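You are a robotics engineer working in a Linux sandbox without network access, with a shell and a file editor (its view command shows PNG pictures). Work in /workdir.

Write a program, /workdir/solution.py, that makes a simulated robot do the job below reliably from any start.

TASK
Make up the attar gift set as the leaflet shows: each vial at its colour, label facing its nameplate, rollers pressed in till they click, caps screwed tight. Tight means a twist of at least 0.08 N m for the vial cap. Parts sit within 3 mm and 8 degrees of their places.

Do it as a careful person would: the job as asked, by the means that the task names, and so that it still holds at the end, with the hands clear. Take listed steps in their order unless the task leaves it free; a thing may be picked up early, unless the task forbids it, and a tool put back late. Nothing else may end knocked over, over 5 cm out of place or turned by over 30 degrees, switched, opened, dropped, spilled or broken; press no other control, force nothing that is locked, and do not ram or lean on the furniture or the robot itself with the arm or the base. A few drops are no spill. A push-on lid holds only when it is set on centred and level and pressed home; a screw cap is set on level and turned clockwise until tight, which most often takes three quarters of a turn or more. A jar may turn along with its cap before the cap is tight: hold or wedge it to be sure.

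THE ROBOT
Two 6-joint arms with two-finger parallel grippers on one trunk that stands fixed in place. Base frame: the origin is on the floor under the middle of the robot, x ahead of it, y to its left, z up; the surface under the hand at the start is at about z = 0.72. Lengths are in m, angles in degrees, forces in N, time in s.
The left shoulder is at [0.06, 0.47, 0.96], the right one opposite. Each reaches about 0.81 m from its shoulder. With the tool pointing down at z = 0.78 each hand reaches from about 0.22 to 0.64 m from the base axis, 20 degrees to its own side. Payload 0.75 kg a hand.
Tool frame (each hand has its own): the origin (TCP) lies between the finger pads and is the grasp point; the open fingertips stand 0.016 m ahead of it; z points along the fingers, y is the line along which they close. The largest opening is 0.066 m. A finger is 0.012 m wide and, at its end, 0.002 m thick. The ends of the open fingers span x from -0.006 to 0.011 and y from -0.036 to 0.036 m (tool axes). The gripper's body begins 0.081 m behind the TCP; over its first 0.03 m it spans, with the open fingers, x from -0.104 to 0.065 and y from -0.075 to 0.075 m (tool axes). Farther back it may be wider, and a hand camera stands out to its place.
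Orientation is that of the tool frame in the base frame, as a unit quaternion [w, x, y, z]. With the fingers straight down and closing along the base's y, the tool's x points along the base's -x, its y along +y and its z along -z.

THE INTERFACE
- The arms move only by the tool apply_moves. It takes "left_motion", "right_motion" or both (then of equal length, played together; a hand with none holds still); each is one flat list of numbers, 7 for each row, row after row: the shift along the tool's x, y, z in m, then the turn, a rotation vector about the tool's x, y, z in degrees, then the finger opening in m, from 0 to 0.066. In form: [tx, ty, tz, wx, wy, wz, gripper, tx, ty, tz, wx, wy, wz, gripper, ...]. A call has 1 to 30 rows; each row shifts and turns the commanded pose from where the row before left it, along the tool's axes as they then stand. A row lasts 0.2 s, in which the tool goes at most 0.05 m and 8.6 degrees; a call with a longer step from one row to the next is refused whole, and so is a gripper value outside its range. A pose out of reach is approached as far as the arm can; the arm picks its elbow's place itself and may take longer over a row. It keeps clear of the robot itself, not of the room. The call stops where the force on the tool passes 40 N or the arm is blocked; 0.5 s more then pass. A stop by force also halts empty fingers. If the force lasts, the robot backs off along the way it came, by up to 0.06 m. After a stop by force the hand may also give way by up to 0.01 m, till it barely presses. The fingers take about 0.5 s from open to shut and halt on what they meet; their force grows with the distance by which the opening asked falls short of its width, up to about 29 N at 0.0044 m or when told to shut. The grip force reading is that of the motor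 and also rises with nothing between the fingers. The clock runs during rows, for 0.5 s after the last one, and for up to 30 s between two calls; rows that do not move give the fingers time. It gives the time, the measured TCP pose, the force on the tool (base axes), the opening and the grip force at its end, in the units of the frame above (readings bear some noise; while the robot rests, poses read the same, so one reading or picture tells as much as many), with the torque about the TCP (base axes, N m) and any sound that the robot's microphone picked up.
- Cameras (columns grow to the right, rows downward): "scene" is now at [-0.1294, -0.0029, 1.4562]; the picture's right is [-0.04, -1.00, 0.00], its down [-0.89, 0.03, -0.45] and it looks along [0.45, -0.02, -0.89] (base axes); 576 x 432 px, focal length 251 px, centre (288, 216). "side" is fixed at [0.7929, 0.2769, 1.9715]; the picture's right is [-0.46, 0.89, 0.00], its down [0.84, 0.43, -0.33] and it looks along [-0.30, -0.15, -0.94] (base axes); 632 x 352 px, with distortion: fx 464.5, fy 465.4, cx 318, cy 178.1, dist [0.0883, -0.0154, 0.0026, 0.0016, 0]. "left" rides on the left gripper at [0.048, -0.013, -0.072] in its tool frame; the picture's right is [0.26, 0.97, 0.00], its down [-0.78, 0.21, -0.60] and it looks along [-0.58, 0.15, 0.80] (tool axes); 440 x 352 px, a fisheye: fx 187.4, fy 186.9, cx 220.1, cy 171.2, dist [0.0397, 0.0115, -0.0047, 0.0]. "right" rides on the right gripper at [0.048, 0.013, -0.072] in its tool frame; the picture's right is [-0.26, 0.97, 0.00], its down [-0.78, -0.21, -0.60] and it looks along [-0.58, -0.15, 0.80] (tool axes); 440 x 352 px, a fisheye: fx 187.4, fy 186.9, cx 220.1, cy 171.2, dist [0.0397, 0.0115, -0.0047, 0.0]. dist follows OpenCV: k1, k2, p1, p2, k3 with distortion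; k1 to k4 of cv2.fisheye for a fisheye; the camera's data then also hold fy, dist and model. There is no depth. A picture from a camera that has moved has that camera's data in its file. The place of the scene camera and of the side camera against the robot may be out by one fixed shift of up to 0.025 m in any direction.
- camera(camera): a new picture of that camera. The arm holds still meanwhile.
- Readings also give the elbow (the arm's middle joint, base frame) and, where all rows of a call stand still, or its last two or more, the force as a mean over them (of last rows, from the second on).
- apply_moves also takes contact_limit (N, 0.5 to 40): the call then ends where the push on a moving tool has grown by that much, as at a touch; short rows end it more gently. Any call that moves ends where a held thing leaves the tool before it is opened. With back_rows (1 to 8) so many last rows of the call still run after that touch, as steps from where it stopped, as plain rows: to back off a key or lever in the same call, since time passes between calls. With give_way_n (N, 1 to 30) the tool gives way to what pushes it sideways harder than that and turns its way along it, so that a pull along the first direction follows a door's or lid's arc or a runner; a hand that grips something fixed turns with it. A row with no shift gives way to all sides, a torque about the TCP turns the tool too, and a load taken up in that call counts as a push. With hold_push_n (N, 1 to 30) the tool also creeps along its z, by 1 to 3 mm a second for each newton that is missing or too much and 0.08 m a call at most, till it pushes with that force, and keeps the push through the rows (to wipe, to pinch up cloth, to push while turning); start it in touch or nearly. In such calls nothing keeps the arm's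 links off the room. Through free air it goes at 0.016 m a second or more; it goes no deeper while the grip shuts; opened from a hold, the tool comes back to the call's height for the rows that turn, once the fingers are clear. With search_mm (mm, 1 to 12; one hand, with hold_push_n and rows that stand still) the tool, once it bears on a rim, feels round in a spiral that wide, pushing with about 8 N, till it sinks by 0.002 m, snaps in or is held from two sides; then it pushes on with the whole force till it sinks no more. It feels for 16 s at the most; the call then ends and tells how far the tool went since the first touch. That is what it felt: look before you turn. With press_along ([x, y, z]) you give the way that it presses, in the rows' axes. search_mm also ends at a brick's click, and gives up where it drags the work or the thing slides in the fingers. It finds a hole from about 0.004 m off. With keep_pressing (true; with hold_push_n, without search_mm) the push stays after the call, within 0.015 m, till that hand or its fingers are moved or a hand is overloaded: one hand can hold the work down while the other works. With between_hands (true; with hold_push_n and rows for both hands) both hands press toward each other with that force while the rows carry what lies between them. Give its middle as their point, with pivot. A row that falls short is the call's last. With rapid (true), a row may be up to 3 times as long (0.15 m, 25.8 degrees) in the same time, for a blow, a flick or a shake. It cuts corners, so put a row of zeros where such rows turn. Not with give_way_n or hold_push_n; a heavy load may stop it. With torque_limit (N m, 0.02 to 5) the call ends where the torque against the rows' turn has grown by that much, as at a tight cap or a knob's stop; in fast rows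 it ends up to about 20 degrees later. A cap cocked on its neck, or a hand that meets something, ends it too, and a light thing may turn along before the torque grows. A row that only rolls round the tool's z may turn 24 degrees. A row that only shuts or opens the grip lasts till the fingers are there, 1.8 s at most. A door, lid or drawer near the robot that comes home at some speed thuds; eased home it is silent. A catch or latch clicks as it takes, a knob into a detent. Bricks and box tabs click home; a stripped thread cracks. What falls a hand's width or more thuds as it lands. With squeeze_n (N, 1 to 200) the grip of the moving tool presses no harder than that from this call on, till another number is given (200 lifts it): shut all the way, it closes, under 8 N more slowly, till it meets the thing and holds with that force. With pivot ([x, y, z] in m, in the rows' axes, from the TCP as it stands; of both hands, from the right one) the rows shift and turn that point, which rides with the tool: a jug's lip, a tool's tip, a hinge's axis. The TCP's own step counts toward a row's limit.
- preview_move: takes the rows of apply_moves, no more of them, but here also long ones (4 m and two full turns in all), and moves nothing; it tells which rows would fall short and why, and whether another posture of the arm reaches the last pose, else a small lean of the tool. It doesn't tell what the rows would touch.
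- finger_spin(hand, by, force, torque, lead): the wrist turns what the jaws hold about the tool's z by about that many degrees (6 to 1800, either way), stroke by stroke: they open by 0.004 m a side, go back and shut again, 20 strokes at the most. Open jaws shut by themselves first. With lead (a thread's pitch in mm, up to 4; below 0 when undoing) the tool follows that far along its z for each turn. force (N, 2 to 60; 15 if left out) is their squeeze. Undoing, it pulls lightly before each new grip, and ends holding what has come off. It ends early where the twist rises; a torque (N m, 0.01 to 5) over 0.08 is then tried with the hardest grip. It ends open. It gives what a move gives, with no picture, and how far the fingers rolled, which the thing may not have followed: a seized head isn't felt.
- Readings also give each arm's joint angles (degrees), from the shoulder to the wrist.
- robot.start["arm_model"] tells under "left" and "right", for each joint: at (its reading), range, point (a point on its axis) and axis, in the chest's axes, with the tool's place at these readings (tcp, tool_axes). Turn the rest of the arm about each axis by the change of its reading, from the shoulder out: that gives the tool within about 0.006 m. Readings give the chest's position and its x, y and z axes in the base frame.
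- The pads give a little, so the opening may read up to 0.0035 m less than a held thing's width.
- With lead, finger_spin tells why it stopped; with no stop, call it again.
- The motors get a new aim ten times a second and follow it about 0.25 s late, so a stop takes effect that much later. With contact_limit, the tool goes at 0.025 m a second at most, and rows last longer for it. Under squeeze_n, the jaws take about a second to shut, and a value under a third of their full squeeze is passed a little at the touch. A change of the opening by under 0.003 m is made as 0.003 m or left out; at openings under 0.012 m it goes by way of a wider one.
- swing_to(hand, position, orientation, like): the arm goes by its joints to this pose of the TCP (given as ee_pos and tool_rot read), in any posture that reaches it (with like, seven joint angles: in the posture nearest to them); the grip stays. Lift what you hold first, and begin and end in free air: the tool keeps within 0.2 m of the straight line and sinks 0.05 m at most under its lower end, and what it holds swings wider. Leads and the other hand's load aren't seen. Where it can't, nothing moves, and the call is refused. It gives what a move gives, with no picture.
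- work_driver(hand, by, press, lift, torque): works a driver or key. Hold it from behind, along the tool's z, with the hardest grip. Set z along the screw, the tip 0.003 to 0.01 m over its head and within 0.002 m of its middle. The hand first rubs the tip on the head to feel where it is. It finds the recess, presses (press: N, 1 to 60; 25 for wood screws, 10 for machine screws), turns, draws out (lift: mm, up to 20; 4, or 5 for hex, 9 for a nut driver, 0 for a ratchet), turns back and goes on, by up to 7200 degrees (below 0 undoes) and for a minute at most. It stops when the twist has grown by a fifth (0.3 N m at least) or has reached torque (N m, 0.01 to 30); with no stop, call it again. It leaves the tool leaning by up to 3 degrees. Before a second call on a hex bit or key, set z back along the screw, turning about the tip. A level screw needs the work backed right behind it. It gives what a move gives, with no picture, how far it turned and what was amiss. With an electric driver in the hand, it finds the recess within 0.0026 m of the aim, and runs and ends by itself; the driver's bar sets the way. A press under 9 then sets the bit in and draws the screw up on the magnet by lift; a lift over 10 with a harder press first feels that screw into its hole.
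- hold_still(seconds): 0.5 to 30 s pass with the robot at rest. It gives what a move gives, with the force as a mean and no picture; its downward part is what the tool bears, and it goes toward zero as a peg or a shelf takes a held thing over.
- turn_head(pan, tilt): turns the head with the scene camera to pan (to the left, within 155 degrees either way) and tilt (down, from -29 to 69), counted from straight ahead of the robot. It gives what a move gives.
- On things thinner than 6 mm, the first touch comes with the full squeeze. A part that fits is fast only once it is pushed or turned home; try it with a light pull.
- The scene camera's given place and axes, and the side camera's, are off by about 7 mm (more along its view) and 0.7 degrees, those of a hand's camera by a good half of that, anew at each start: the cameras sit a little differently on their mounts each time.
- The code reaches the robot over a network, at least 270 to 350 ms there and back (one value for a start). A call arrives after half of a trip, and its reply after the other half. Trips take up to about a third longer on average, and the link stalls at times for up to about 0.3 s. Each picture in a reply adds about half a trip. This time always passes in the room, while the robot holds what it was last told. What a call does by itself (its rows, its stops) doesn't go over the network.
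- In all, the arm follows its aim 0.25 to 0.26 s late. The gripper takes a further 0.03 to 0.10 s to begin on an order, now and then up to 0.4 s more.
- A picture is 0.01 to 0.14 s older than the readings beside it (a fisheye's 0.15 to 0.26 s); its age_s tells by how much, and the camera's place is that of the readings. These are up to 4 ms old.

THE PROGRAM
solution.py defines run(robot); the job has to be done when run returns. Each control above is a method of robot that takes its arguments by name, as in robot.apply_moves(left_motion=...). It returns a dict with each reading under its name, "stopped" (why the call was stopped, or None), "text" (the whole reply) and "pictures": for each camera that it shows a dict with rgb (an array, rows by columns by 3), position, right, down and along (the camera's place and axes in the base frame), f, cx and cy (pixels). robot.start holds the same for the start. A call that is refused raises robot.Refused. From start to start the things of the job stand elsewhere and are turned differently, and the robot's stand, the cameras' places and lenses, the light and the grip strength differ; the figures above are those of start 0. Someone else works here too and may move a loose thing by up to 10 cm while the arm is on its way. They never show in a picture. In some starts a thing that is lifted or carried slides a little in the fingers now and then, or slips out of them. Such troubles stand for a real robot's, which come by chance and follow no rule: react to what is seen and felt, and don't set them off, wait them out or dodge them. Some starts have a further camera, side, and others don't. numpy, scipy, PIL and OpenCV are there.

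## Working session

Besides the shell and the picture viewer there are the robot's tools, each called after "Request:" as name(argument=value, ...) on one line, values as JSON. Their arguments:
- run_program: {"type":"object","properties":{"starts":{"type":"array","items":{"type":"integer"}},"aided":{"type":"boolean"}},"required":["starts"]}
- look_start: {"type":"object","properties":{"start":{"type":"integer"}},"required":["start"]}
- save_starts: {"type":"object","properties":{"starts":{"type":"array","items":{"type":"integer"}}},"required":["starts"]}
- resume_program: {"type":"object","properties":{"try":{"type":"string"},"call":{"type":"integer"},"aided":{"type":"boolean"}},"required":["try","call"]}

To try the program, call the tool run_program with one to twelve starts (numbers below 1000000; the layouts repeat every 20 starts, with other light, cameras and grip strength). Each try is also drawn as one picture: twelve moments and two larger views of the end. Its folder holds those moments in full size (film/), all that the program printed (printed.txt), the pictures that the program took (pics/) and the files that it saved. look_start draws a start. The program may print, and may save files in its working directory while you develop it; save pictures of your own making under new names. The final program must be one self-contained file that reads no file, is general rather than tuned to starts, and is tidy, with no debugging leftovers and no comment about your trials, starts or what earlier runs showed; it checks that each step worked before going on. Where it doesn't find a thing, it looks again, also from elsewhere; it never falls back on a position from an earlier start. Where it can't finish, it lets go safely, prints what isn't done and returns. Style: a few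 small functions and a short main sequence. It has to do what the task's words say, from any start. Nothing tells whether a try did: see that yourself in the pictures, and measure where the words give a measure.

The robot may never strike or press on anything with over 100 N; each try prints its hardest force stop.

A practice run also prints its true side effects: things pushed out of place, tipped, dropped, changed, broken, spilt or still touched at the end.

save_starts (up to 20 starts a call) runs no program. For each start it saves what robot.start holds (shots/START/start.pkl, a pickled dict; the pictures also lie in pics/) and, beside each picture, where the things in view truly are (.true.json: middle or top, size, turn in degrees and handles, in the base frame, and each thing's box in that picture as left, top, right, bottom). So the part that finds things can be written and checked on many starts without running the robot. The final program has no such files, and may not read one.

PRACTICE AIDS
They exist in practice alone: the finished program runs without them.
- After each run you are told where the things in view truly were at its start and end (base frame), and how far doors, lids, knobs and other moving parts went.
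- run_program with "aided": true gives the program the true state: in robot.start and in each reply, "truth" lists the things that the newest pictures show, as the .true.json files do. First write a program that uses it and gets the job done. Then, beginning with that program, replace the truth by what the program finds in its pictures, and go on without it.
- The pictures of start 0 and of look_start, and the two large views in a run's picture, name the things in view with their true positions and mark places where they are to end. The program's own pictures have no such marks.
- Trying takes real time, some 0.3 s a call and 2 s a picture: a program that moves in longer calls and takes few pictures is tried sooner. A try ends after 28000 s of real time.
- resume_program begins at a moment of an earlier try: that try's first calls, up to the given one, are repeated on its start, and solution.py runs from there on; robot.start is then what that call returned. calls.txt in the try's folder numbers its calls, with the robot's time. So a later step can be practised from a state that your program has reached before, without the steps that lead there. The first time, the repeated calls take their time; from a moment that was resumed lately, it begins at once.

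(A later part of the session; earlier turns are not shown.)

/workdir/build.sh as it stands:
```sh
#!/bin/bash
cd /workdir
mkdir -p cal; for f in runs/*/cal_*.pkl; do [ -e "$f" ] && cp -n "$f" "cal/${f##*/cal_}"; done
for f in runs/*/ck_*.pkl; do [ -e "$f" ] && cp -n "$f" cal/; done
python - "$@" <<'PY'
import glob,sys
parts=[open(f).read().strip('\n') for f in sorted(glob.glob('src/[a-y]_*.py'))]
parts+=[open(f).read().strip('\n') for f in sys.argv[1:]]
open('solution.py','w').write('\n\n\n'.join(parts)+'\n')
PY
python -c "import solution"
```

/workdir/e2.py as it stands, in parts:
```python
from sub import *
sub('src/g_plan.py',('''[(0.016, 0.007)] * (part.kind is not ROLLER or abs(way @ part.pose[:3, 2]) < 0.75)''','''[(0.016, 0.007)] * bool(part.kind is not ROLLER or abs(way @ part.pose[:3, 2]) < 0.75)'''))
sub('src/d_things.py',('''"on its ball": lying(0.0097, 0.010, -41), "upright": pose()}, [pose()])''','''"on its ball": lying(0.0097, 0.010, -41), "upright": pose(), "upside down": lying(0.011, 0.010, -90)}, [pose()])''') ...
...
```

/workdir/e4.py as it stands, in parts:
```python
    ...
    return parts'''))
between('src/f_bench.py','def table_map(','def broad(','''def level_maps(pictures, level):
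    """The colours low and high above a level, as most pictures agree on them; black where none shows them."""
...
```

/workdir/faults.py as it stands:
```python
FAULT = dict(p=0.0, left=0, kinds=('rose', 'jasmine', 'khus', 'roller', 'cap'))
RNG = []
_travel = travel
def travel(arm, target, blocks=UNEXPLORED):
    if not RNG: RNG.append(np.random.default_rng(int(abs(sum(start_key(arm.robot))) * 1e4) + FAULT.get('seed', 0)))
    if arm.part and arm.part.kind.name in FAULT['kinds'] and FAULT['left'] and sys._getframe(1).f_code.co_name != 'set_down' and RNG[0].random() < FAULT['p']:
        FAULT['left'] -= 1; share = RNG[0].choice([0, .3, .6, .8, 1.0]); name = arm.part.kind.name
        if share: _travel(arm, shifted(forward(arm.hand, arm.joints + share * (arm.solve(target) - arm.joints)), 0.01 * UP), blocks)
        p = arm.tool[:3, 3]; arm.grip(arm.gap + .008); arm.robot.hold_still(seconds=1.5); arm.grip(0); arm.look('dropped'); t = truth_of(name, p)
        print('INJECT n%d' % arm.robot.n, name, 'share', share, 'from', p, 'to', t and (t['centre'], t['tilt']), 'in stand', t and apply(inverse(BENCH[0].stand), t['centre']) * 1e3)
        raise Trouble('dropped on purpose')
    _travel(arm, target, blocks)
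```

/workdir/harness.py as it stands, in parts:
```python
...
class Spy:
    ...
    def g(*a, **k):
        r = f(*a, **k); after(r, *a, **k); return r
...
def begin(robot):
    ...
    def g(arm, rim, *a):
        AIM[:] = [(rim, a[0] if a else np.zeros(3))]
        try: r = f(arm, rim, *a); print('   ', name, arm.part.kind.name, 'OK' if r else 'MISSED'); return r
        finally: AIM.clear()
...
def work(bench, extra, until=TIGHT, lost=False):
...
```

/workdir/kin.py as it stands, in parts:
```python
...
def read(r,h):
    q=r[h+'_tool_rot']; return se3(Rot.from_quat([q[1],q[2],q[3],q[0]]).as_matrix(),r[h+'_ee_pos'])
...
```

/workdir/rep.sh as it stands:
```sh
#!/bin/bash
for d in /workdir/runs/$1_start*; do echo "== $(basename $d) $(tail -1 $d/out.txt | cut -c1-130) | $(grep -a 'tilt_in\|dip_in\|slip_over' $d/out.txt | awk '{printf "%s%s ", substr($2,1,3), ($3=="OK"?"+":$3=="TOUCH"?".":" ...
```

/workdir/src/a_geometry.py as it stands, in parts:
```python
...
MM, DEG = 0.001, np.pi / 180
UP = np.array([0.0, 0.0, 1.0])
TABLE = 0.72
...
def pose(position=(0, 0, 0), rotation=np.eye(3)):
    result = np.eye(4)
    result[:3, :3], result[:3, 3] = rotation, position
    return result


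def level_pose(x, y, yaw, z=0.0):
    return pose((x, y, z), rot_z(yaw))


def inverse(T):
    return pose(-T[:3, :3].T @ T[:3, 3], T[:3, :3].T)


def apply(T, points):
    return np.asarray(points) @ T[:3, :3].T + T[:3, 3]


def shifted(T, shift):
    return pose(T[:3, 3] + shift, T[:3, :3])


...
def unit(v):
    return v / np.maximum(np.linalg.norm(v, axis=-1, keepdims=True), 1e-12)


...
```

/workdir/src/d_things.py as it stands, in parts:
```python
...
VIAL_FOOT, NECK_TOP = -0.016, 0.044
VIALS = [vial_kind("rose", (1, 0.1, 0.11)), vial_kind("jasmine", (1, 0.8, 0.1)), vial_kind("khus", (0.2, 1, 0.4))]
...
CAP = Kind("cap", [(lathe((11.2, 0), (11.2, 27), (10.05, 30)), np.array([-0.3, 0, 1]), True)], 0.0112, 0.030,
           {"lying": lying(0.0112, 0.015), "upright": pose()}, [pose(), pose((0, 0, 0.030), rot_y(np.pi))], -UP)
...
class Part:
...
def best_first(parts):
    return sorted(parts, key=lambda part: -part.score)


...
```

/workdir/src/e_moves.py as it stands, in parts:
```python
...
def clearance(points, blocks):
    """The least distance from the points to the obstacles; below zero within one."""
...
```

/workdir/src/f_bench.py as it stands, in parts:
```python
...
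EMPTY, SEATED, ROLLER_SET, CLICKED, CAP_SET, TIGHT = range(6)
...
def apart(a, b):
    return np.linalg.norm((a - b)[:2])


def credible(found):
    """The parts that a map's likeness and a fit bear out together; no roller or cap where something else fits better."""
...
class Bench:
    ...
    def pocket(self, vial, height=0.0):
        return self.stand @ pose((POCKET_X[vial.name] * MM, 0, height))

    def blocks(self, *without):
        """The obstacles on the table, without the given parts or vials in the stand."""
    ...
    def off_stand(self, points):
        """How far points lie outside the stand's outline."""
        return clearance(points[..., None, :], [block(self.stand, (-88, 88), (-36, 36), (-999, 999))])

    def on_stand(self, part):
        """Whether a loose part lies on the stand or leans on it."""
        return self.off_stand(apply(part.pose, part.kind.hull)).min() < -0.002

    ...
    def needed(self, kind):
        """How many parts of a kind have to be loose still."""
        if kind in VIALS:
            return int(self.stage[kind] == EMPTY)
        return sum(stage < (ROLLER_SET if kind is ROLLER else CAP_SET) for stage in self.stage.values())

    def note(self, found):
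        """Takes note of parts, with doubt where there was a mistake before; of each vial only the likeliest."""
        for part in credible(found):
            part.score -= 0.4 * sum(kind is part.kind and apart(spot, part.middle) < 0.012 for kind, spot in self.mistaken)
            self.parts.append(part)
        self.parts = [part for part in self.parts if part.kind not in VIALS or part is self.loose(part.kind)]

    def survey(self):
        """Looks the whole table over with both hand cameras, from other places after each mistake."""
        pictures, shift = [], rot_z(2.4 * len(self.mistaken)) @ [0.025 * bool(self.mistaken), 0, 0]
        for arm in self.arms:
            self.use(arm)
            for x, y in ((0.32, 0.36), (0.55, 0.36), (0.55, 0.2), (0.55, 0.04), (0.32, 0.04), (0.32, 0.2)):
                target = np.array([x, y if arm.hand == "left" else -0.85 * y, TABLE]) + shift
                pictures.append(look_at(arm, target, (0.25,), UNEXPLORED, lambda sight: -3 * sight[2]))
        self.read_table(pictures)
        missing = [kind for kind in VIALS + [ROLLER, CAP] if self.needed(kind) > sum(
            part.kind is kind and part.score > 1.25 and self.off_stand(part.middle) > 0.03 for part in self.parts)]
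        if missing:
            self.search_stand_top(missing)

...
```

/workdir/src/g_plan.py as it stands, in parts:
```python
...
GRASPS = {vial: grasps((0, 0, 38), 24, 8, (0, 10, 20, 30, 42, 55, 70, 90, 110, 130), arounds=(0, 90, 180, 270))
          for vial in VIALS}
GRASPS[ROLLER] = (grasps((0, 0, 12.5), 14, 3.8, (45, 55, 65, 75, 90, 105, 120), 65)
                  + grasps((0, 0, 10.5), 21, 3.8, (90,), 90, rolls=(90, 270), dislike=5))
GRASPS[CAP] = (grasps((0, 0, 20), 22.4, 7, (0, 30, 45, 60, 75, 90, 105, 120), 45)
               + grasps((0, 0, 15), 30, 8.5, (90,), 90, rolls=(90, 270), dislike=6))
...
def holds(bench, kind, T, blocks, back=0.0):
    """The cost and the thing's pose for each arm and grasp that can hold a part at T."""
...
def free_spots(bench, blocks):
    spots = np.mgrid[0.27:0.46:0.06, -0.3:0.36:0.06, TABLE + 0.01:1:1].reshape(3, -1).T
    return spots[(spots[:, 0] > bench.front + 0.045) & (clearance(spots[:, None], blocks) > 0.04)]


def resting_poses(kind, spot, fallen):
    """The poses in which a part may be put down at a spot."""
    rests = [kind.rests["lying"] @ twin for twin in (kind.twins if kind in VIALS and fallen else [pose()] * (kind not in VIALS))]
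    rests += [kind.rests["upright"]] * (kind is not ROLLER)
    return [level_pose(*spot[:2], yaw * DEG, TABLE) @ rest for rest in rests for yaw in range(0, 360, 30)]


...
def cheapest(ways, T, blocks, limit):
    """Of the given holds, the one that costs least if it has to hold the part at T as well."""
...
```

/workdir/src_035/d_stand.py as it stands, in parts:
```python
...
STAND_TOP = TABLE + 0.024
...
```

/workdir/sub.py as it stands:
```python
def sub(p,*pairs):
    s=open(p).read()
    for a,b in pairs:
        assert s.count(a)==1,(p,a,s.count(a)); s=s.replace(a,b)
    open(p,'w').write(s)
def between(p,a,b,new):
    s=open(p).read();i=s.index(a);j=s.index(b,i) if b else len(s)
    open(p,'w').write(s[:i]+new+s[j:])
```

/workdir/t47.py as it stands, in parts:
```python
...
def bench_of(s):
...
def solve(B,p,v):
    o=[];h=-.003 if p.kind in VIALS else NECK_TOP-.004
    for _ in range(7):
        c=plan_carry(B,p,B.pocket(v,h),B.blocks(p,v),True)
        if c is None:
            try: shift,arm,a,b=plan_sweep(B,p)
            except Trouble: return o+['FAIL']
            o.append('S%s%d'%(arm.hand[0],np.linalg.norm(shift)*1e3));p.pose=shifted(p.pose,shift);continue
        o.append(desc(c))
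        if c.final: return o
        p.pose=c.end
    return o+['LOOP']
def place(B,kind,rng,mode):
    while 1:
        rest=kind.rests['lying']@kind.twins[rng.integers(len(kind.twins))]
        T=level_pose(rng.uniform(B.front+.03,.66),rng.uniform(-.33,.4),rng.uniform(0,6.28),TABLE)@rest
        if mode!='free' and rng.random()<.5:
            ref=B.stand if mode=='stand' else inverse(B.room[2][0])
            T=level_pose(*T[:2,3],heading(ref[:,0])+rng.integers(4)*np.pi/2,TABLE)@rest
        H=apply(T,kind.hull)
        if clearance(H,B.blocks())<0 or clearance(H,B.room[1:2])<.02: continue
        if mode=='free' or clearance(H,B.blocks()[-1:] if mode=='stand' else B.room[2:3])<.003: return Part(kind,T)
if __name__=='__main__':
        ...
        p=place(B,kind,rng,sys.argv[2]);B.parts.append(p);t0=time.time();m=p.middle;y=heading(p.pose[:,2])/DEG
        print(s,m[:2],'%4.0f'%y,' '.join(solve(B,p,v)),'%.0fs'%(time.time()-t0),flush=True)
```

```bash
cd /workdir && export OMP_NUM_THREADS=1 && cat > e5.py <<'EOF'
from sub import *
between('src/f_bench.py','    def note(self, found):','    def survey(self):','''    def note(self, found):
        """Takes note of parts, with doubt where there was a mistake before; surplus ones only where they do no harm."""
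        def doubt(part):
            return 0.4 * sum(kind is part.kind and apart(spot, part.middle) < 0.012 for kind, spot in self.mistaken)

        parts, self.parts = self.parts + [replace(part, score=part.score - doubt(part)) for part in credible(found)], []
        for part in best_first(parts):
            gaps = [apart(other.middle, part.middle) for other in self.parts if other.kind is part.kind]
            harmless = part.kind not in VIALS and not self.on_stand(part)
            if min(gaps, default=1) > 0.01 and (harmless or len(gaps) < self.needed(part.kind)):
                self.parts.append(part)

''')
EOF
cat sub.py; python e5.py; sed -n '/def note/,/def read_table/p' src/f_bench.py
rm v/bench_*.pkl; sed -i 's/inverse(B.room\[2\]\[0\])/inverse(B.room[3][0])/; s/B.room\[1:2\])<.02/B.room[2:3])<.02/; s/else B.room\[2:3\])<.003/else B.room[3:4])<.003/' t47.py
python - <<'EOF'
s=open('/workdir/t47.py').read()
s=s.replace("def place(B,kind,rng,mode):\n","""def place(B,kind,rng,mode):
    while mode=='top':
        rest=kind.rests['lying' if rng.random()<.7 else 'upright']@kind.twins[rng.integers(len(kind.twins))]
        xy=rng.uniform(-1,1,2)*[.08,.03];T=B.stand@level_pose(*xy,rng.uniform(0,6.28),0)@rest
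        if clearance(apply(T,kind.hull),B.blocks(B))>0: return Part(kind,T,1,STAND_TOP)
""").replace("p.pose=shifted(p.pose,shift);continue","""p.pose=shifted(p.pose,shift)
            if p.level>TABLE and B.off_stand(p.middle)>0: p.pose=shifted(p.pose,-.024*UP+.015*unit(shift));p.level=TABLE
            continue""").replace("        p.pose=c.end\n","        p.pose,p.level=c.end,TABLE\n").replace("print(s,m[:2],","print(s,m[:2] if sys.argv[2]!='top' else (apply(inverse(B.stand),m)*1e3).round(),")
open('/workdir/t47.py','w').write(s)
EOF
(time python t47.py roller top 1 > v/o1.txt 2>&1) 2>&1 | grep real; cat v/o1.txt
```

```text
def sub(p,*pairs):
    s=open(p).read()
    for a,b in pairs:
        assert s.count(a)==1,(p,a,s.count(a)); s=s.replace(a,b)
    open(p,'w').write(s)
def between(p,a,b,new):
    s=open(p).read();i=s.index(a);j=s.index(b,i) if b else len(s)
    open(p,'w').write(s[:i]+new+s[j:])
    def note(self, found):
        """Takes note of parts, with doubt where there was a mistake before; surplus ones only where they do no harm."""
        def doubt(part):
            return 0.4 * sum(kind is part.kind and apart(spot, part.middle) < 0.012 for kind, spot in self.mistaken)

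        parts, self.parts = self.parts + [replace(part, score=part.score - doubt(part)) for part in credible(found)], []
        for part in best_first(parts):
            gaps = [apart(other.middle, part.middle) for other in self.parts if other.kind is part.kind]
            harmless = part.kind not in VIALS and not self.on_stand(part)
            if min(gaps, default=1) > 0.01 and (harmless or len(gaps) < self.needed(part.kind)):
                self.parts.append(part)

    def survey(self):
        """Looks the whole table over with both hand cameras, from other places after each mistake."""
        pictures, shift = [], rot_z(2.4 * len(self.mistaken)) @ [0.025 * bool(self.mistaken), 0, 0]
        for arm in self.arms:
            self.use(arm)
            for x, y in ((0.32, 0.36), (0.55, 0.36), (0.55, 0.2), (0.55, 0.04), (0.32, 0.04), (0.32, 0.2)):
                target = np.array([x, y if arm.hand == "left" else -0.85 * y, TABLE]) + shift
                pictures.append(look_at(arm, target, (0.25,), UNEXPLORED, lambda sight: -3 * sight[2]))
        self.read_table(pictures)
        missing = [kind for kind in VIALS + [ROLLER, CAP] if self.needed(kind) > sum(
            part.kind is kind and part.score > 1.25 and self.off_stand(part.middle) > 0.03 for part in self.parts)]
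        if missing:
            self.search_stand_top(missing)

    def read_table(self, pictures):
real	5m58.179s
20 [-35.  -1.  10.]    0 Sl79 Sr25 Sr25 Sr25 Sr25 Sr25 Sr25 LOOP 31s
21 [36.  2. 10.]    0 Sl50 Sr80 Sr25 Sr25 Sr25 Sr25 Sr25 LOOP 31s
22 [58. 23. 10.]    0 r*55/8 r55/0 2s
23 [-79.   8.   7.]  -54 r*E90/15 r55/1 2s
24 [-35. -17.  10.]    0 l*55/11 l55/0 2s
25 [ 74. -21.  10.]    0 l45/1 1s
26 [-70.  20.  10.]    0 l45/3 1s
27 [-29.  12.   7.] -144 Sr80 r*90/5 r55/0 5s
28 [-80. -14.   7.]   78 l*E90/11 l55/0 2s
29 [21. -8.  7.] -140 Sl80 r*90/4 r55/0 4s
30 [-25.   3.  10.]    0 r*55/8 r55/0 2s
31 [-21. -23.   7.] -133 Sl80 l*E90/9 l55/1 5s
32 [-30. -11.   7.] -110 Sl80 r55/3 3s
33 [-57.  28.   7.]  -69 r*E90/11 r55/0 1s
34 [-30.  -6.   7.]  105 Sl80 r*90/5 r55/0 7s
35 [78. 16.  7.]   38 r*E90/11 r55/0 2s
36 [-1. 29.  7.]   12 r*90/7 r55/0 2s
37 [-31.  30.   7.]   49 l*90/7 l65/1 1s
38 [17. 18. 10.]    0 l*55/12 l55/0 2s
39 [ 41. -28.   7.]  -27 r*E90/14 r55/0 1s
```

```bash
cd /workdir && export OMP_NUM_THREADS=1 && (timeout 500 python t47.py vial top 1 > v/o1.txt 2>&1 & timeout 500 python t47.py cap top 1 > v/o2.txt 2>&1; wait); cat v/o1.txt v/o2.txt
```

```text
20 [48. -7. 12.]   19 l*90/13 l42/5 2s
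21 [  7. -15.  12.] -166 l*90/20 l*42/6 l0/0 6s
22 [-12. -19.  12.] -120 r*90/20 r*55/6 r0/0 3s
23 [74. 13. 30.]    0 l0/0 0s
24 [79.  4. 12.]  164 l*90/20 l*55/9 l10/0 3s
25 [49.  4. 12.]   65 l*30/7 l0/0 1s
26 [ 43. -26.  12.]  -92 r30/5 0s
27 [ 48. -23.  12.]   80 l42/6 0s
28 [60. 18. 12.] -118 r*42/11 r0/0 1s
29 [-39. -34.  12.] -169 r*70/25 r*42/6 r0/0 5s
30 [-35. -17.  30.]    0 r0/0 0s
31 [ 74. -21.  30.]    0 r0/0 0s
32 [ 14. -29.  30.]    0 l0/1 0s
33 [52. 23. 30.]    0 r0/0 0s
34 [-17. -25.  12.] -139 l*130/20 l55/6 1s
35 [-25.   3.  30.]    0 r0/1 0s
36 [-39. -26.  30.]    0 l0/0 0s
37 [ 32. -22.  30.]    0 r0/0 0s
38 [77. 12. 12.]   -2 l*90/20 l*55/8 l0/0 4s
39 [67. 11. 30.]    0 r0/0 0s
20 [ -7. -22.  11.]  147 l*E90/17 l45/1 2s
21 [-36. -30.  11.]  143 l*60/8 l45/0 2s
22 [ 74. -21.  15.]  -91 Sl80 Sl80 Sl25 Sl25 Sl25 Sl25 Sl25 LOOP 24s
23 [ 14. -29.  15.]  -71 Sr80 Sr25 Sr25 Sr25 Sr25 Sr25 Sr25 LOOP 25s
24 [-17. -30.  11.]   36 l*60/7 l45/1 2s
25 [-25.   3.  15.]  166 Sr80 Sl80 Sr80 Sr25 Sr25 Sr25 Sr25 LOOP 26s
26 [-39. -26.  15.]    0 r45/3 1s
27 [ 32. -22.  15.]    0 Sr80 r30/0 7s
28 [-48.  29.  15.] -161 Sl80 Sl50 Sl25 Sl25 Sl25 Sl25 Sl25 LOOP 24s
29 [-47.  24.  15.]  -35 Sl80 Sl25 Sl25 Sl25 Sl25 Sl24 Sl24 LOOP 25s
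30 [-59. -27.  15.]  145 Sr79 Sr24 Sr24 Sr25 Sr25 Sr24 Sr25 LOOP 24s
31 [27. 21. 15.]    0 Sl80 r30/0 7s
32 [24.  6. 15.]    0 l0/4 1s
33 [74. 15. 11.]  -92 r*E90/13 r45/0 2s
34 [-26.  22.  11.]  -83 Sr50 r60/1 9s
35 [23. 27. 15.]   34 Sr80 Sr25 Sr25 Sr25 Sr25 Sr25 Sr25 LOOP 25s
36 [ 54. -27.  15.]    0 r30/1 1s
37 [ 14. -26.  15.]    0 r45/3 1s
38 [-58.  29.  11.] -106 r*E90/14 r45/0 2s
39 [ 22. -27.  11.] -163 Sr80 r60/2 9s
```

```bash
cd /workdir && export OMP_NUM_THREADS=1 && cat > e6.py <<'EOF'
from sub import *
sub('src/g_plan.py',("(45, 55, 65, 75, 90, 105, 120), 65)","(45, 55, 65, 75, 90, 105, 120, 135), 65)"),
    ("(0, 30, 45, 60, 75, 90, 105, 120), 45)","(0, 30, 45, 60, 75, 90, 105, 120, 135, 150), 45)"))
sub('t47.py',("    while 1:\n        rest=kind.rests['lying']@kind.twins[rng.integers(len(kind.twins))]\n","    while 1:\n        rest=kind.rests['lying']@kind.twins[rng.integers(len(kind.twins))]\n        if len(sys.argv)>4: rest=kind.rests[sys.argv[4]]@kind.twins[-1]\n"))
EOF
python e6.py; (timeout 500 python t47.py cap free 1 upright > v/o1.txt 2>&1 & timeout 500 python t47.py roller free 1 "upside down" > v/o2.txt 2>&1; wait); cat v/o1.txt v/o2.txt
```

```text
20 [ 0.48 -0.31]  -89 Sr25 Sr25 Sr25 Sr25 Sr25 Sr25 Sr25 LOOP 30s
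21 [ 0.47 -0.09]  -76 Sr80 Sr25 Sr25 Sr25 Sr25 Sr25 Sr25 LOOP 27s
22 [ 0.47 -0.23]  145 Sr25 Sr25 Sr25 Sr25 Sr25 Sr25 Sr25 LOOP 27s
23 [ 0.33 -0.14]  -90 Sr25 Sr25 Sr25 Sr25 Sr25 Sr25 Sr25 LOOP 30s
24 [0.45 0.39]  -14 Sl25 Sl25 Sl25 Sl25 Sl25 Sl25 Sl25 LOOP 26s
25 [0.56 0.07]  100 Sl80 Sl80 Sl50 Sl25 Sl24 Sl25 Sl25 LOOP 23s
26 [0.28 0.06]  165 Sl50 Sl25 Sl25 Sl25 Sl25 Sl25 Sl25 LOOP 27s
27 [0.28 0.14]  -53 Sl50 Sl25 Sl25 Sl25 Sl25 Sl25 Sl25 LOOP 30s
28 [0.37 0.28] -177 Sl25 Sl25 Sl25 Sl25 Sl25 Sl25 Sl25 LOOP 26s
29 [0.53 0.24]   69 Sl80 Sl24 Sl25 Sl24 Sl24 Sl24 Sl24 LOOP 25s
30 [ 0.58 -0.19]   29 Sr80 Sr49 Sr25 Sr24 Sr25 Sr24 Sr24 LOOP 24s
31 [0.6  0.31]  170 Sl80 Sl50 Sl25 Sl25 Sl25 Sl25 Sl25 LOOP 26s
32 [ 0.37 -0.32] -128 Sr25 Sr25 Sr25 Sr25 Sr25 Sr25 Sr25 LOOP 28s
33 [ 0.59 -0.12]   77 Sr80 Sr80 Sr25 Sr25 Sr25 Sr25 Sr25 LOOP 22s
34 [0.45 0.32]  152 Sl25 Sl25 Sl25 Sl25 Sl25 Sl25 Sl25 LOOP 25s
35 [ 0.51 -0.31] -118 Sr25 Sr25 Sr25 Sr25 Sr25 Sr25 Sr25 LOOP 29s
36 [0.35 0.23]   76 Sl25 Sl25 Sl25 Sl25 Sl25 Sl25 Sl25 LOOP 32s
37 [0.32 0.27]   59 Sl50 Sl25 Sl25 Sl25 Sl25 Sl25 Sl25 LOOP 26s
20 [0.46 0.36]   52 Sl25 Sl25 Sl25 Sl25 Sl25 Sl25 Sl25 LOOP 30s
21 [ 0.59 -0.03] -162 Sr80 Sr80 Sr80 Sr25 Sr25 Sr25 Sr25 LOOP 24s
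22 [0.32 0.22] -166 Sl50 Sl25 Sl25 Sl25 Sl25 Sl25 Sl25 LOOP 28s
23 [0.39 0.25]  109 Sl25 Sl25 Sl25 Sl25 Sl25 Sl25 Sl25 LOOP 30s
24 [ 0.44 -0.23]  145 Sr25 Sr25 Sr25 Sr25 Sr25 Sr25 Sr25 LOOP 29s
25 [ 0.38 -0.14]  -90 Sr25 Sr25 Sr25 Sr25 Sr25 Sr25 Sr25 LOOP 31s
26 [0.37 0.02]   -7 Sl80 Sl25 Sl25 Sl50 Sl25 Sl25 Sl25 LOOP 33s
27 [ 0.36 -0.21]  -11 Sr25 Sr25 Sr25 Sr25 Sr25 Sr25 Sr25 LOOP 30s
28 [ 0.47 -0.25] -136 Sr25 Sr25 Sr25 Sr25 Sr25 Sr25 Sr25 LOOP 29s
29 [0.57 0.12]  -30 Sl80 Sl80 Sl80 Sl25 Sl24 Sl25 Sl24 LOOP 24s
30 [0.27 0.06]  165 Sl50 Sl24 Sl24 Sl24 Sl24 Sl24 Sl24 LOOP 28s
31 [0.28 0.14]  -53 Sl80 Sl25 Sl25 Sl25 Sl25 Sl25 Sl25 LOOP 26s
32 [ 0.5  -0.14]  -58 Sr80 Sr25 Sr25 Sr25 Sr25 Sr25 Sr25 LOOP 29s
33 [0.46 0.04]  -89 Sl79 Sl80 Sl24 Sl25 Sl25 Sl25 Sl24 LOOP 25s
34 [0.32 0.27] -114 Sl25 Sl25 Sl25 Sl24 Sl25 Sl25 Sl25 LOOP 25s
35 [ 0.58 -0.19]  -71 Sr80 Sr80 Sr25 Sr25 Sr25 Sr25 Sr25 LOOP 27s
36 [ 0.33 -0.27]  -52 Sr25 Sr25 Sr25 Sr25 Sr25 Sr25 Sr25 LOOP 30s
```

```bash
cd /workdir && export OMP_NUM_THREADS=1 && cat > t61.py <<'EOF'
from t47 import *
B=bench_of(24);B.parts=[];B.stage={u:CLICKED for u in VIALS}
p=Part(CAP,level_pose(.40,.30,0,TABLE)@CAP.twins[1]);B.parts=[p]
pk=holds(B,CAP,p.pose,B.blocks(p))
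print([(a.hand,round(np.arccos(-g.pose[2,2])/DEG),round(c,1)) for (a,g),(c,T) in pk.items()])
print(sorted({round(np.arccos(np.clip(-g.pose[2,2],-1,1))/DEG) for g in GRASPS[CAP]}))
pl=holds(B,CAP,B.pocket(VIALS[0],NECK_TOP-.004),B.blocks(p,VIALS[0]),.055)
print([(a.hand,round(np.arccos(-g.pose[2,2])/DEG),round(c,1),round(g.pose[2,0],2)) for (a,g),(c,T) in pl.items()])
sp=free_spots(B,B.blocks(p));print(len(sp))
for s in sp[-3:]:
  print(s,[(round(cheapest(pk,T,B.blocks(p),99)[0]),round(cheapest(pl,T,B.blocks(p),99)[0])) for T in resting_poses(CAP,s,False)[:12]])
EOF
python t61.py
```

```text
[('left', 135, np.float64(2.0)), ('left', 135, np.float64(3.7)), ('left', 150, np.float64(1.5)), ('left', 150, np.float64(3.3)), ('left', 150, np.float64(1.6)), ('left', 150, np.float64(3.3))]
[0, 30, 45, 60, 75, 90, 105, 120, 135, 150]
[('left', 30, np.float64(0.1), np.float64(-0.5)), ('left', 30, np.float64(1.9), np.float64(-0.5)), ('left', 30, np.float64(0.2), np.float64(0.5)), ('left', 30, np.float64(1.9), np.float64(0.5)), ('left', 45, np.float64(0.2), np.float64(-0.71)), ('left', 45, np.float64(1.9), np.float64(-0.71)), ('left', 45, np.float64(0.2), np.float64(0.71)), ('left', 45, np.float64(1.9), np.float64(0.71)), ('left', 60, np.float64(1.9), np.float64(-0.87)), ('left', 60, np.float64(2.6), np.float64(-0.87)), ('left', 60, np.float64(3.5), np.float64(0.87)), ('left', 75, np.float64(5.2), np.float64(-0.97)), ('right', 0, np.float64(1.1), np.float64(-0.0)), ('right', 0, np.float64(2.9), np.float64(-0.0)), ('right', 0, np.float64(1.1), np.float64(0.0)), ('right', 0, np.float64(2.9), np.float64(0.0)), ('right', 30, np.float64(0.2), np.float64(-0.5)), ('right', 30, np.float64(1.9), np.float64(-0.5)), ('right', 30, np.float64(0.2), np.float64(0.5)), ('right', 30, np.float64(1.9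), np.float64(0.5)), ('right', 45, np.float64(0.1), np.float64(-0.71)), ('right', 45, np.float64(1.9), np.float64(-0.71)), ('right', 45, np.float64(0.1), np.float64(0.71)), ('right', 45, np.float64(1.9), np.float64(0.71)), ('right', 60, np.float64(0.3), np.float64(-0.87)), ('right', 60, np.float64(2.1), np.float64(-0.87)), ('right', 60, np.float64(0.3), np.float64(0.87)), ('right', 60, np.float64(2.1), np.float64(0.87)), ('right', 75, np.float64(0.8), np.float64(-0.97)), ('right', 75, np.float64(2.5), np.float64(-0.97))]
21
[0.45 0.   0.73] [(99, 99), (99, 99), (99, 99), (99, 1), (99, 5), (99, 99), (99, 99), (99, 99), (99, 99), (99, 3), (99, 99), (99, 99)]
[0.45 0.06 0.73] [(99, 99), (99, 99), (99, 2), (99, 2), (99, 3), (99, 3), (99, 99), (99, 99), (99, 2), (99, 99), (99, 99), (99, 99)]
[0.45 0.12 0.73] [(99, 8), (99, 2), (99, 2), (99, 2), (99, 2), (99, 4), (99, 2), (99, 6), (99, 6), (99, 8), (99, 99), (99, 99)]
```

```bash
cd /workdir && export OMP_NUM_THREADS=1 && cat > e7.py <<'EOF'
from sub import *
sub('src/g_plan.py',("(45, 55, 65, 75, 90, 105, 120, 135), 65)","(45, 50, 55, 65, 75, 90, 105, 120, 140), 65)"),
    ("(0, 30, 45, 60, 75, 90, 105, 120, 135, 150), 45)","(0, 30, 45, 60, 75, 90, 105, 120, 140), 45)"))
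EOF
python e7.py; (timeout 200 python t47.py cap free 1 upright > v/o1.txt 2>&1 & timeout 200 python t47.py roller free 1 "upside down" > v/o2.txt 2>&1; wait; timeout 100 python t47.py roller free 1 "upright" > v/o3.txt 2>&1); cat v/o1.txt v/o2.txt v/o3.txt
```

```text
20 [ 0.48 -0.31]  -89 r*140/10 r45/0 2s
21 [ 0.47 -0.09]  -76 r*140/10 r45/0 2s
22 [ 0.47 -0.23]  145 r*140/10 r45/1 2s
23 [ 0.33 -0.14]  -90 r*140/10 r45/0 2s
24 [0.45 0.39]  -14 l*140/12 r60/2 2s
25 [0.56 0.07]  100 l*140/10 r45/1 2s
26 [0.28 0.06]  165 l*140/12 l60/1 2s
27 [0.28 0.14]  -53 l*140/12 l60/1 2s
28 [0.37 0.28] -177 l*140/12 l60/2 2s
29 [0.53 0.24]   69 l*140/11 l60/1 2s
30 [ 0.58 -0.19]   29 r*140/10 r45/0 2s
31 [0.6  0.31]  170 l*140/10 l45/0 2s
32 [ 0.37 -0.32] -128 r*140/10 r45/0 2s
33 [ 0.59 -0.12]   77 r*140/10 r45/0 1s
34 [0.45 0.32]  152 l*140/10 l60/1 2s
35 [ 0.51 -0.31] -118 r*140/10 r45/0 2s
36 [0.35 0.23]   76 l*140/10 l45/1 2s
37 [0.32 0.27]   59 l*140/13 l60/1 1s
38 [ 0.44 -0.1 ] -111 r*140/10 r45/0 2s
39 [ 0.42 -0.33]   94 r*140/10 r45/0 2s
20 [0.46 0.36]   52 l*140/12 l65/1 2s
21 [ 0.59 -0.03] -162 r*140/12 r50/1 2s
22 [0.32 0.22] -166 l*140/10 l55/1 2s
23 [0.39 0.25]  109 l*140/12 l65/1 2s
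24 [ 0.44 -0.23]  145 r*140/10 r55/0 2s
25 [ 0.38 -0.14]  -90 r*140/10 r55/1 2s
26 [0.37 0.02]   -7 l*140/12 l55/1 2s
27 [ 0.36 -0.21]  -11 r*140/10 r65/1 2s
28 [ 0.47 -0.25] -136 r*140/10 r55/0 2s
29 [0.57 0.12]  -30 l*140/11 l55/1 2s
30 [0.27 0.06]  165 l*140/18 l50/5 2s
31 [0.28 0.14]  -53 l*140/12 l65/1 2s
32 [ 0.5  -0.14]  -58 r*140/10 r55/0 2s
33 [0.46 0.04]  -89 l*140/11 l65/1 1s
34 [0.32 0.27] -114 l*140/11 l55/1 2s
35 [ 0.58 -0.19]  -71 r*140/10 r55/0 2s
36 [ 0.33 -0.27]  -52 r*140/10 r55/0 2s
37 [ 0.4  -0.32] -128 r*140/10 r55/0 2s
38 [ 0.62 -0.02] -148 FAIL 11s
39 [0.59 0.32] -122 l*140/15 l55/1 1s
20 [0.46 0.36]    0 l*50/8 l55/0 2s
21 [ 0.59 -0.03]    0 r*50/7 r50/1 2s
22 [0.32 0.22]    0 l*50/7 l55/0 2s
23 [0.39 0.25]    0 l*50/7 l65/1 2s
24 [ 0.44 -0.23]    0 r*50/6 r55/0 2s
25 [ 0.38 -0.14]    0 r*50/6 r55/0 2s
26 [0.37 0.02]    0 Sl80 Sl25 l*50/9 l55/1 14s
27 [ 0.36 -0.21]    0 r*50/7 r55/0 2s
28 [ 0.47 -0.25]    0 r*50/6 r55/0 2s
29 [0.57 0.12]    0 l*50/7 l55/1 2s
30 [0.27 0.06]    0 l*50/8 r65/1 2s
31 [0.28 0.14]    0 l*50/9 l65/1 2s
32 [ 0.5  -0.14]    0 r*50/7 r55/0 2s
33 [0.46 0.04]    0 l*50/8 l55/1 2s
34 [0.32 0.27]    0 l*50/9 l55/1 2s
35 [ 0.58 -0.19]    0 r*50/7 r55/0 2s
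36 [ 0.33 -0.27]    0 r*50/7 r55/0 3s
37 [ 0.4  -0.32]    0 r*50/7 r55/0 2s
38 [ 0.62 -0.02]    0 FAIL 11s
39 [0.59 0.32]    0 Sl80 l*50/7 l55/1 4s
```

```bash
cd /workdir && ls -d runs/035_* runs/034_*; ls runs/035_start2*/ | head -20; ./rep.sh 035 | grep -a "==\|INJECT" | cut -c1-170; cat exp_full.py; grep -h "FAULT.update" -r --include=*.py . | head
```

```text
runs/034_start20
runs/034_start24
runs/034_start25
runs/034_start27
runs/034_start34
runs/034_start37
runs/035_start25
runs/035_start28
runs/035_start29
runs/035_start30
runs/035_start31
runs/035_start32
runs/035_start25/:
calls.txt
ck_1129.4000_0.3994_0.4692_0.9796_0.3411_0.0309_0.8094.pkl
ck_56.9000_0.3996_0.4671_0.9774_0.3076_-0.1875_0.8982.pkl
ck_804.3000_0.3474_0.0192_0.8165_0.3901_-0.4762_0.9772.pkl
film
film.png
log.pkl
out.txt
pics
printed.txt
solution.py

runs/035_start28/:
calls.txt
ck_1520.9000_0.3626_0.0186_0.8320_0.3998_-0.4695_0.9796.pkl
ck_1545.2000_0.3600_0.0025_0.8605_0.3998_-0.4695_0.9797.pkl
ck_1707.8000_0.3752_-0.0400_0.8428_0.3997_-0.4698_0.9800.pkl
ck_1736.0000_0.4138_0.4824_0.9805_0.3813_-0.0437_0.8551.pkl
ck_287.9000_0.4058_0.4711_0.9814_0.3909_-0.0239_0.8200.pkl
== 035_start25 END [0, 1, 1] troubles 20 yaws [1, 3, 2] z [758, 758, 758] | jas+ khu+ | turns 
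INJECT n68 rose share 1.0 from [ 0.35 -0.03  0.83] to ([0.342, -0.028, 0.758], 0) in stand [-57.11   3.82  14.  ]
INJECT n139 jasmine share 0.6 from [ 0.46 -0.03  0.82] to ([0.458, -0.084, 0.732], 90) in stand [-120.28  -79.14  -12.  ]
INJECT n249 khus share 0.3 from [ 0.38 -0.05  0.8 ] to ([0.374, -0.055, 0.775], 2) in stand [-80.76  25.89  31.  ]
INJECT n419 khus share 0.3 from [ 0.38 -0.07  0.8 ] to ([0.444, -0.073, 0.732], 90) in stand [ -69.07 -102.83  -12.  ]
== 035_start28 END [3, 3, 1] troubles 20 yaws [0, 0, 0] z [751, 758, 758, 758, 791, 791] | jas+ ros+ khu+ rol. rol. rol- rol- rol- rol- rol- rol- rol- rol+ rol. rol- rol-
INJECT n81 rose share 0.3 from [ 0.42 -0.12  0.82] to ([0.429, -0.118, 0.774], 1) in stand [96.74 17.8  30.  ]
INJECT n172 khus share 0.3 from [ 0.35 -0.1   0.82] to ([0.324, -0.125, 0.732], 90) in stand [ 77.87 -83.17 -12.  ]
INJECT n320 khus share 0.0 from [ 0.39 -0.18  0.8 ] to ([0.422, -0.24, 0.732], 90) in stand [214.63 -23.08 -12.  ]
INJECT n467 roller share 0.6 from [0.4  0.06 0.84] to ([0.4, 0.031, 0.751], 90) in stand [-50.29  34.01   7.  ]
== 035_start29 END [5, 5, 5] troubles 8 yaws [0, -1, 2] z [758, 758, 758, 791, 791, 792] | khu+ jas- jas+ ros+ rol. rol+ rol. rol+ rol. rol. rol- rol+ cap+ cap+ cap+ | tu
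INJECT n76 rose share 1.0 from [0.3  0.02 0.82] to ([0.233, 0.053, 0.732], 90) in stand [-128.55  -20.02  -12.  ]
INJECT n152 jasmine share 0.3 from [ 0.47 -0.13  0.81] to ([0.495, -0.148, 0.732], 90) in stand [162.19   7.2  -12.  ]
INJECT n827 roller share 0.3 from [ 0.44 -0.12  0.8 ] to ([0.401, -0.134, 0.727], 90) in stand [ 48.91  56.36 -17.  ]
INJECT n896 roller share 0.0 from [ 0.4  -0.14  0.77] to ([0.409, -0.135, 0.729], 132) in stand [ 28.71  94.3  -15.  ]
== 035_start30 END [0, 1, 1] troubles 20 yaws [0, 0] z [758, 758] | khu+ jas+ | turns 
INJECT n74 rose share 1.0 from [ 0.36 -0.09  0.82] to ([0.357, -0.087, 0.774], 16) in stand [-56.73   4.34  30.  ]
INJECT n124 jasmine share 0.6 from [ 0.42 -0.09  0.82] to ([0.42, -0.092, 0.75], 0) in stand [-52.69 -58.46   6.  ]
== 035_start31 END [5, 5, 5] troubles 6 yaws [1, 0, -3] z [758, 758, 758, 791, 791, 791, 792] | jas+ khu+ ros+ rol. rol. rol. rol+ rol. rol- rol- rol+ rol. rol- rol+ cap+
INJECT n78 rose share 0.3 from [ 0.4  -0.25  0.81] to ([0.379, -0.211, 0.732], 90) in stand [-120.58  160.49  -12.  ]
INJECT n135 jasmine share 0.3 from [ 0.49 -0.21  0.81] to ([0.492, -0.212, 0.75], 0) in stand [-223.4   111.44    6.  ]
INJECT n191 khus share 0.6 from [ 0.35 -0.05  0.82] to ([0.285, -0.121, 0.732], 90) in stand [  3.09 120.63 -12.  ]
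INJECT n323 rose share 0.3 from [ 0.41 -0.18  0.81] to ([0.368, -0.164, 0.732], 90) in stand [-55.86 122.43 -12.  ]
== 035_start32 END [1, 0, 1] troubles 20 yaws [0, 0, 0] z [757, 758, 758] | ros+ khu+ | turns 
INJECT n113 jasmine share 0.3 from [ 0.47 -0.13  0.82] to ([0.42, -0.049, 0.732], 90) in stand [ 26.55 -87.9  -12.  ]
INJECT n182 khus share 0.3 from [ 0.47 -0.09  0.81] to ([0.46, -0.018, 0.732], 90) in stand [ 75.94 -84.8  -12.  ]
INJECT n251 jasmine share 0.6 from [ 0.34 -0.08  0.76] to ([0.33, -0.08, 0.751], 46) in stand [-20.08 -31.84   7.  ]
INJECT n402 jasmine share 1.0 from [ 0.28 -0.04  0.83] to ([0.281, -0.021, 0.757], 71) in stand [21.68  4.41 13.  ]
def main(robot):
    bench, extra = begin(robot)
    if not bench.built[VIALS[0]]:
        attempt(bench, place_stand)
        for vial in VIALS: attempt(bench, seat_vial, vial)
        checkpoint(bench, extra, 'vials')
    for vial in VIALS:
        attempt(bench, set_roller, vial); press_roller(bench, vial)
    checkpoint(bench, extra, 'rollers')
    for vial in VIALS: attempt(bench, set_cap, vial)
    checkpoint(bench, extra, 'caps')
    FAULT.update(p=0.45, left=4)
    FAULT.update(p=0.45, left=4)
    FAULT.update(p=0.45, left=4)
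    FAULT.update(p=0.45, left=4)
    FAULT.update(p=0.45, left=4)
    FAULT.update(p=0.45, left=4)
```

```bash
cd /workdir && cat > exp.py <<'EOF'
def main(robot):
    FAULT.update(p=0.45, left=4)
    work(*begin(robot))
EOF
./build.sh harness.py faults.py exp.py
```

```text
(no output)
```

Request:
run_program(starts=[25,28,30,32], aided=true)

```text
start 25: the program ran to its end; ended at 115 s after 53 calls; force stops 0; side effects: none; picture: runs/038_start25/film.png
truly, at the start (base frame, m): attar gift stand middle [0.519, 0.009, 0.732], turned 95.0 degrees; rose attar vial middle [0.502, -0.22, 0.75], turned -153.0 degrees; jasmine attar vial middle [0.563, -0.15, 0.75], turned 93.0 degrees; khus attar vial middle [0.369, -0.1, 0.75], turned -34.0 degrees; roller plug middle [0.307, 0.32, 0.727], turned -55.0 degrees; vial cap middle [0.468, 0.265, 0.731], turned 64.0 degrees; roller plug middle [0.604, 0.164, 0.727], turned -30.0 degrees; vial cap middle [0.458, 0.342, 0.731], turned -31.0 degrees; roller plug middle [0.523, 0.26, 0.727], turned -174.0 degrees; vial cap middle [0.6, 0.399, 0.731], turned 126.0 degrees
truly, at the end (base frame, m): attar gift stand middle [0.337, 0.028, 0.732], turned 94.0 degrees; rose attar vial middle [0.502, -0.22, 0.75], turned -153.0 degrees; jasmine attar vial middle [0.563, -0.15, 0.75], turned 93.0 degrees; khus attar vial middle [0.369, -0.1, 0.75], turned -34.0 degrees; vial cap middle [0.468, 0.265, 0.731], turned 64.0 degrees; roller plug middle [0.604, 0.164, 0.727], turned -30.0 degrees; vial cap middle [0.458, 0.342, 0.731], turned -31.0 degrees; roller plug middle [0.523, 0.26, 0.727], turned -174.0 degrees; vial cap middle [0.6, 0.399, 0.731], turned 126.0 degrees; new dial middle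 [0.54, -0.44, 0.727], turned -90.0 degrees
equence by non-int of type 'numpy.bool'

start 28: the program ran to its end; ended at 112 s after 54 calls; force stops 0; side effects: none; picture: runs/038_start28/film.png
truly, at the start (base frame, m): attar gift stand middle [0.482, 0.092, 0.732], turned -104.0 degrees; rose attar vial middle [0.436, -0.184, 0.75], turned -104.0 degrees; jasmine attar vial middle [0.484, -0.076, 0.75], turned -167.0 degrees; khus attar vial middle [0.325, -0.122, 0.75], turned -46.0 degrees; roller plug middle [0.247, 0.059, 0.727], turned 176.0 degrees; vial cap middle [0.326, 0.135, 0.731], turned -42.0 degrees; roller plug middle [0.391, 0.354, 0.727], turned -90.0 degrees; vial cap middle [0.235, 0.126, 0.731], turned -178.0 degrees; roller plug middle [0.294, -0.01, 0.727], turned -164.0 degrees; vial cap middle [0.314, 0.247, 0.731], turned 72.0 degrees; leaflet middle [0.727, 0.089, 0.853], turned -92.0 degrees
truly, at the end (base frame, m): attar gift stand middle [0.388, -0.029, 0.732], turned -75.0 degrees; rose attar vial middle [0.436, -0.184, 0.75], turned -104.0 degrees; jasmine attar vial middle [0.484, -0.076, 0.75], turned -167.0 degrees; khus attar vial middle [0.325, -0.122, 0.75], turned -46.0 degrees; roller plug middle [0.247, 0.059, 0.727], turned 176.0 degrees; vial cap middle [0.326, 0.135, 0.731], turned -42.0 degrees; vial cap middle [0.235, 0.126, 0.731], turned -178.0 degrees; roller plug middle [0.294, -0.01, 0.727], turned -164.0 degrees; vial cap middle [0.314, 0.247, 0.731], turned 72.0 degrees; new dial middle [0.44, -0.44, 0.727], turned -90.0 degrees; leaflet middle [0.727, 0.089, 0.853], turned -92.0 degrees
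equence by non-int of type 'numpy.bool'

start 30: the program ran to its end; ended at 120 s after 64 calls; force stops 0; side effects: none; picture: runs/038_start30/film.png
truly, at the start (base frame, m): attar gift stand middle [0.54, -0.06, 0.732], turned 81.0 degrees; rose attar vial middle [0.412, -0.18, 0.75], turned 143.0 degrees; jasmine attar vial middle [0.475, -0.19, 0.75], turned -48.0 degrees; khus attar vial middle [0.459, -0.086, 0.75], turned -53.0 degrees; roller plug middle [0.299, 0.292, 0.727], turned 50.0 degrees; vial cap middle [0.282, 0.013, 0.731], turned -89.0 degrees; roller plug middle [0.408, 0.138, 0.727], turned -16.0 degrees; vial cap middle [0.363, 0.212, 0.731], turned -74.0 degrees; roller plug middle [0.464, 0.145, 0.727], turned -158.0 degrees; vial cap middle [0.427, 0.362, 0.731], turned -95.0 degrees
truly, at the end (base frame, m): attar gift stand middle [0.369, -0.032, 0.732], turned 81.0 degrees; rose attar vial middle [0.412, -0.18, 0.75], turned 143.0 degrees; jasmine attar vial middle [0.475, -0.19, 0.75], turned -48.0 degrees; khus attar vial middle [0.459, -0.086, 0.75], turned -53.0 degrees; roller plug middle [0.299, 0.292, 0.727], turned 50.0 degrees; vial cap middle [0.282, 0.013, 0.731], turned -89.0 degrees; roller plug middle [0.408, 0.138, 0.727], turned -16.0 degrees; vial cap middle [0.363, 0.212, 0.731], turned -74.0 degrees; roller plug middle [0.464, 0.145, 0.727], turned -158.0 degrees; vial cap middle [0.427, 0.362, 0.731], turned -95.0 degrees; new dial middle [0.49, -0.44, 0.727], turned -90.0 degrees
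equence by non-int of type 'numpy.bool'

start 32: the program ran to its end; ended at 130 s after 62 calls; force stops 0; side effects: none; picture: runs/038_start32/film.png
truly, at the start (base frame, m): attar gift stand middle [0.503, 0.042, 0.732], turned 12.0 degrees; rose attar vial middle [0.454, -0.263, 0.75], turned -41.0 degrees; jasmine attar vial middle [0.496, -0.193, 0.75], turned 43.0 degrees; khus attar vial middle [0.49, -0.141, 0.75], turned 99.0 degrees; roller plug middle [0.267, 0.223, 0.727], turned 15.0 degrees; vial cap middle [0.308, 0.089, 0.731], turned 110.0 degrees; roller plug middle [0.361, -0.073, 0.727], turned -90.0 degrees; vial cap middle [0.328, 0.177, 0.731], turned -16.0 degrees; roller plug middle [0.487, 0.346, 0.727], turned 135.0 degrees; vial cap middle [0.342, 0.301, 0.731], turned 118.0 degrees
truly, at the end (base frame, m): attar gift stand middle [0.337, -0.003, 0.732], turned 42.0 degrees; rose attar vial middle [0.454, -0.263, 0.75], turned -41.0 degrees; jasmine attar vial middle [0.496, -0.193, 0.75], turned 43.0 degrees; khus attar vial middle [0.49, -0.141, 0.75], turned 99.0 degrees; roller plug middle [0.267, 0.223, 0.727], turned 15.0 degrees; vial cap middle [0.308, 0.089, 0.731], turned 110.0 degrees; roller plug middle [0.361, -0.073, 0.727], turned -90.0 degrees; vial cap middle [0.328, 0.177, 0.731], turned -16.0 degrees; roller plug middle [0.487, 0.346, 0.727], turned 135.0 degrees; vial cap middle [0.342, 0.301, 0.731], turned 118.0 degrees; new dial middle [0.49, -0.49, 0.727], turned -90.0 degrees; leaflet middle [0.772, 0.042, 0.853], turned -93.0 degrees
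equence by non-int of type 'numpy.bool'
```

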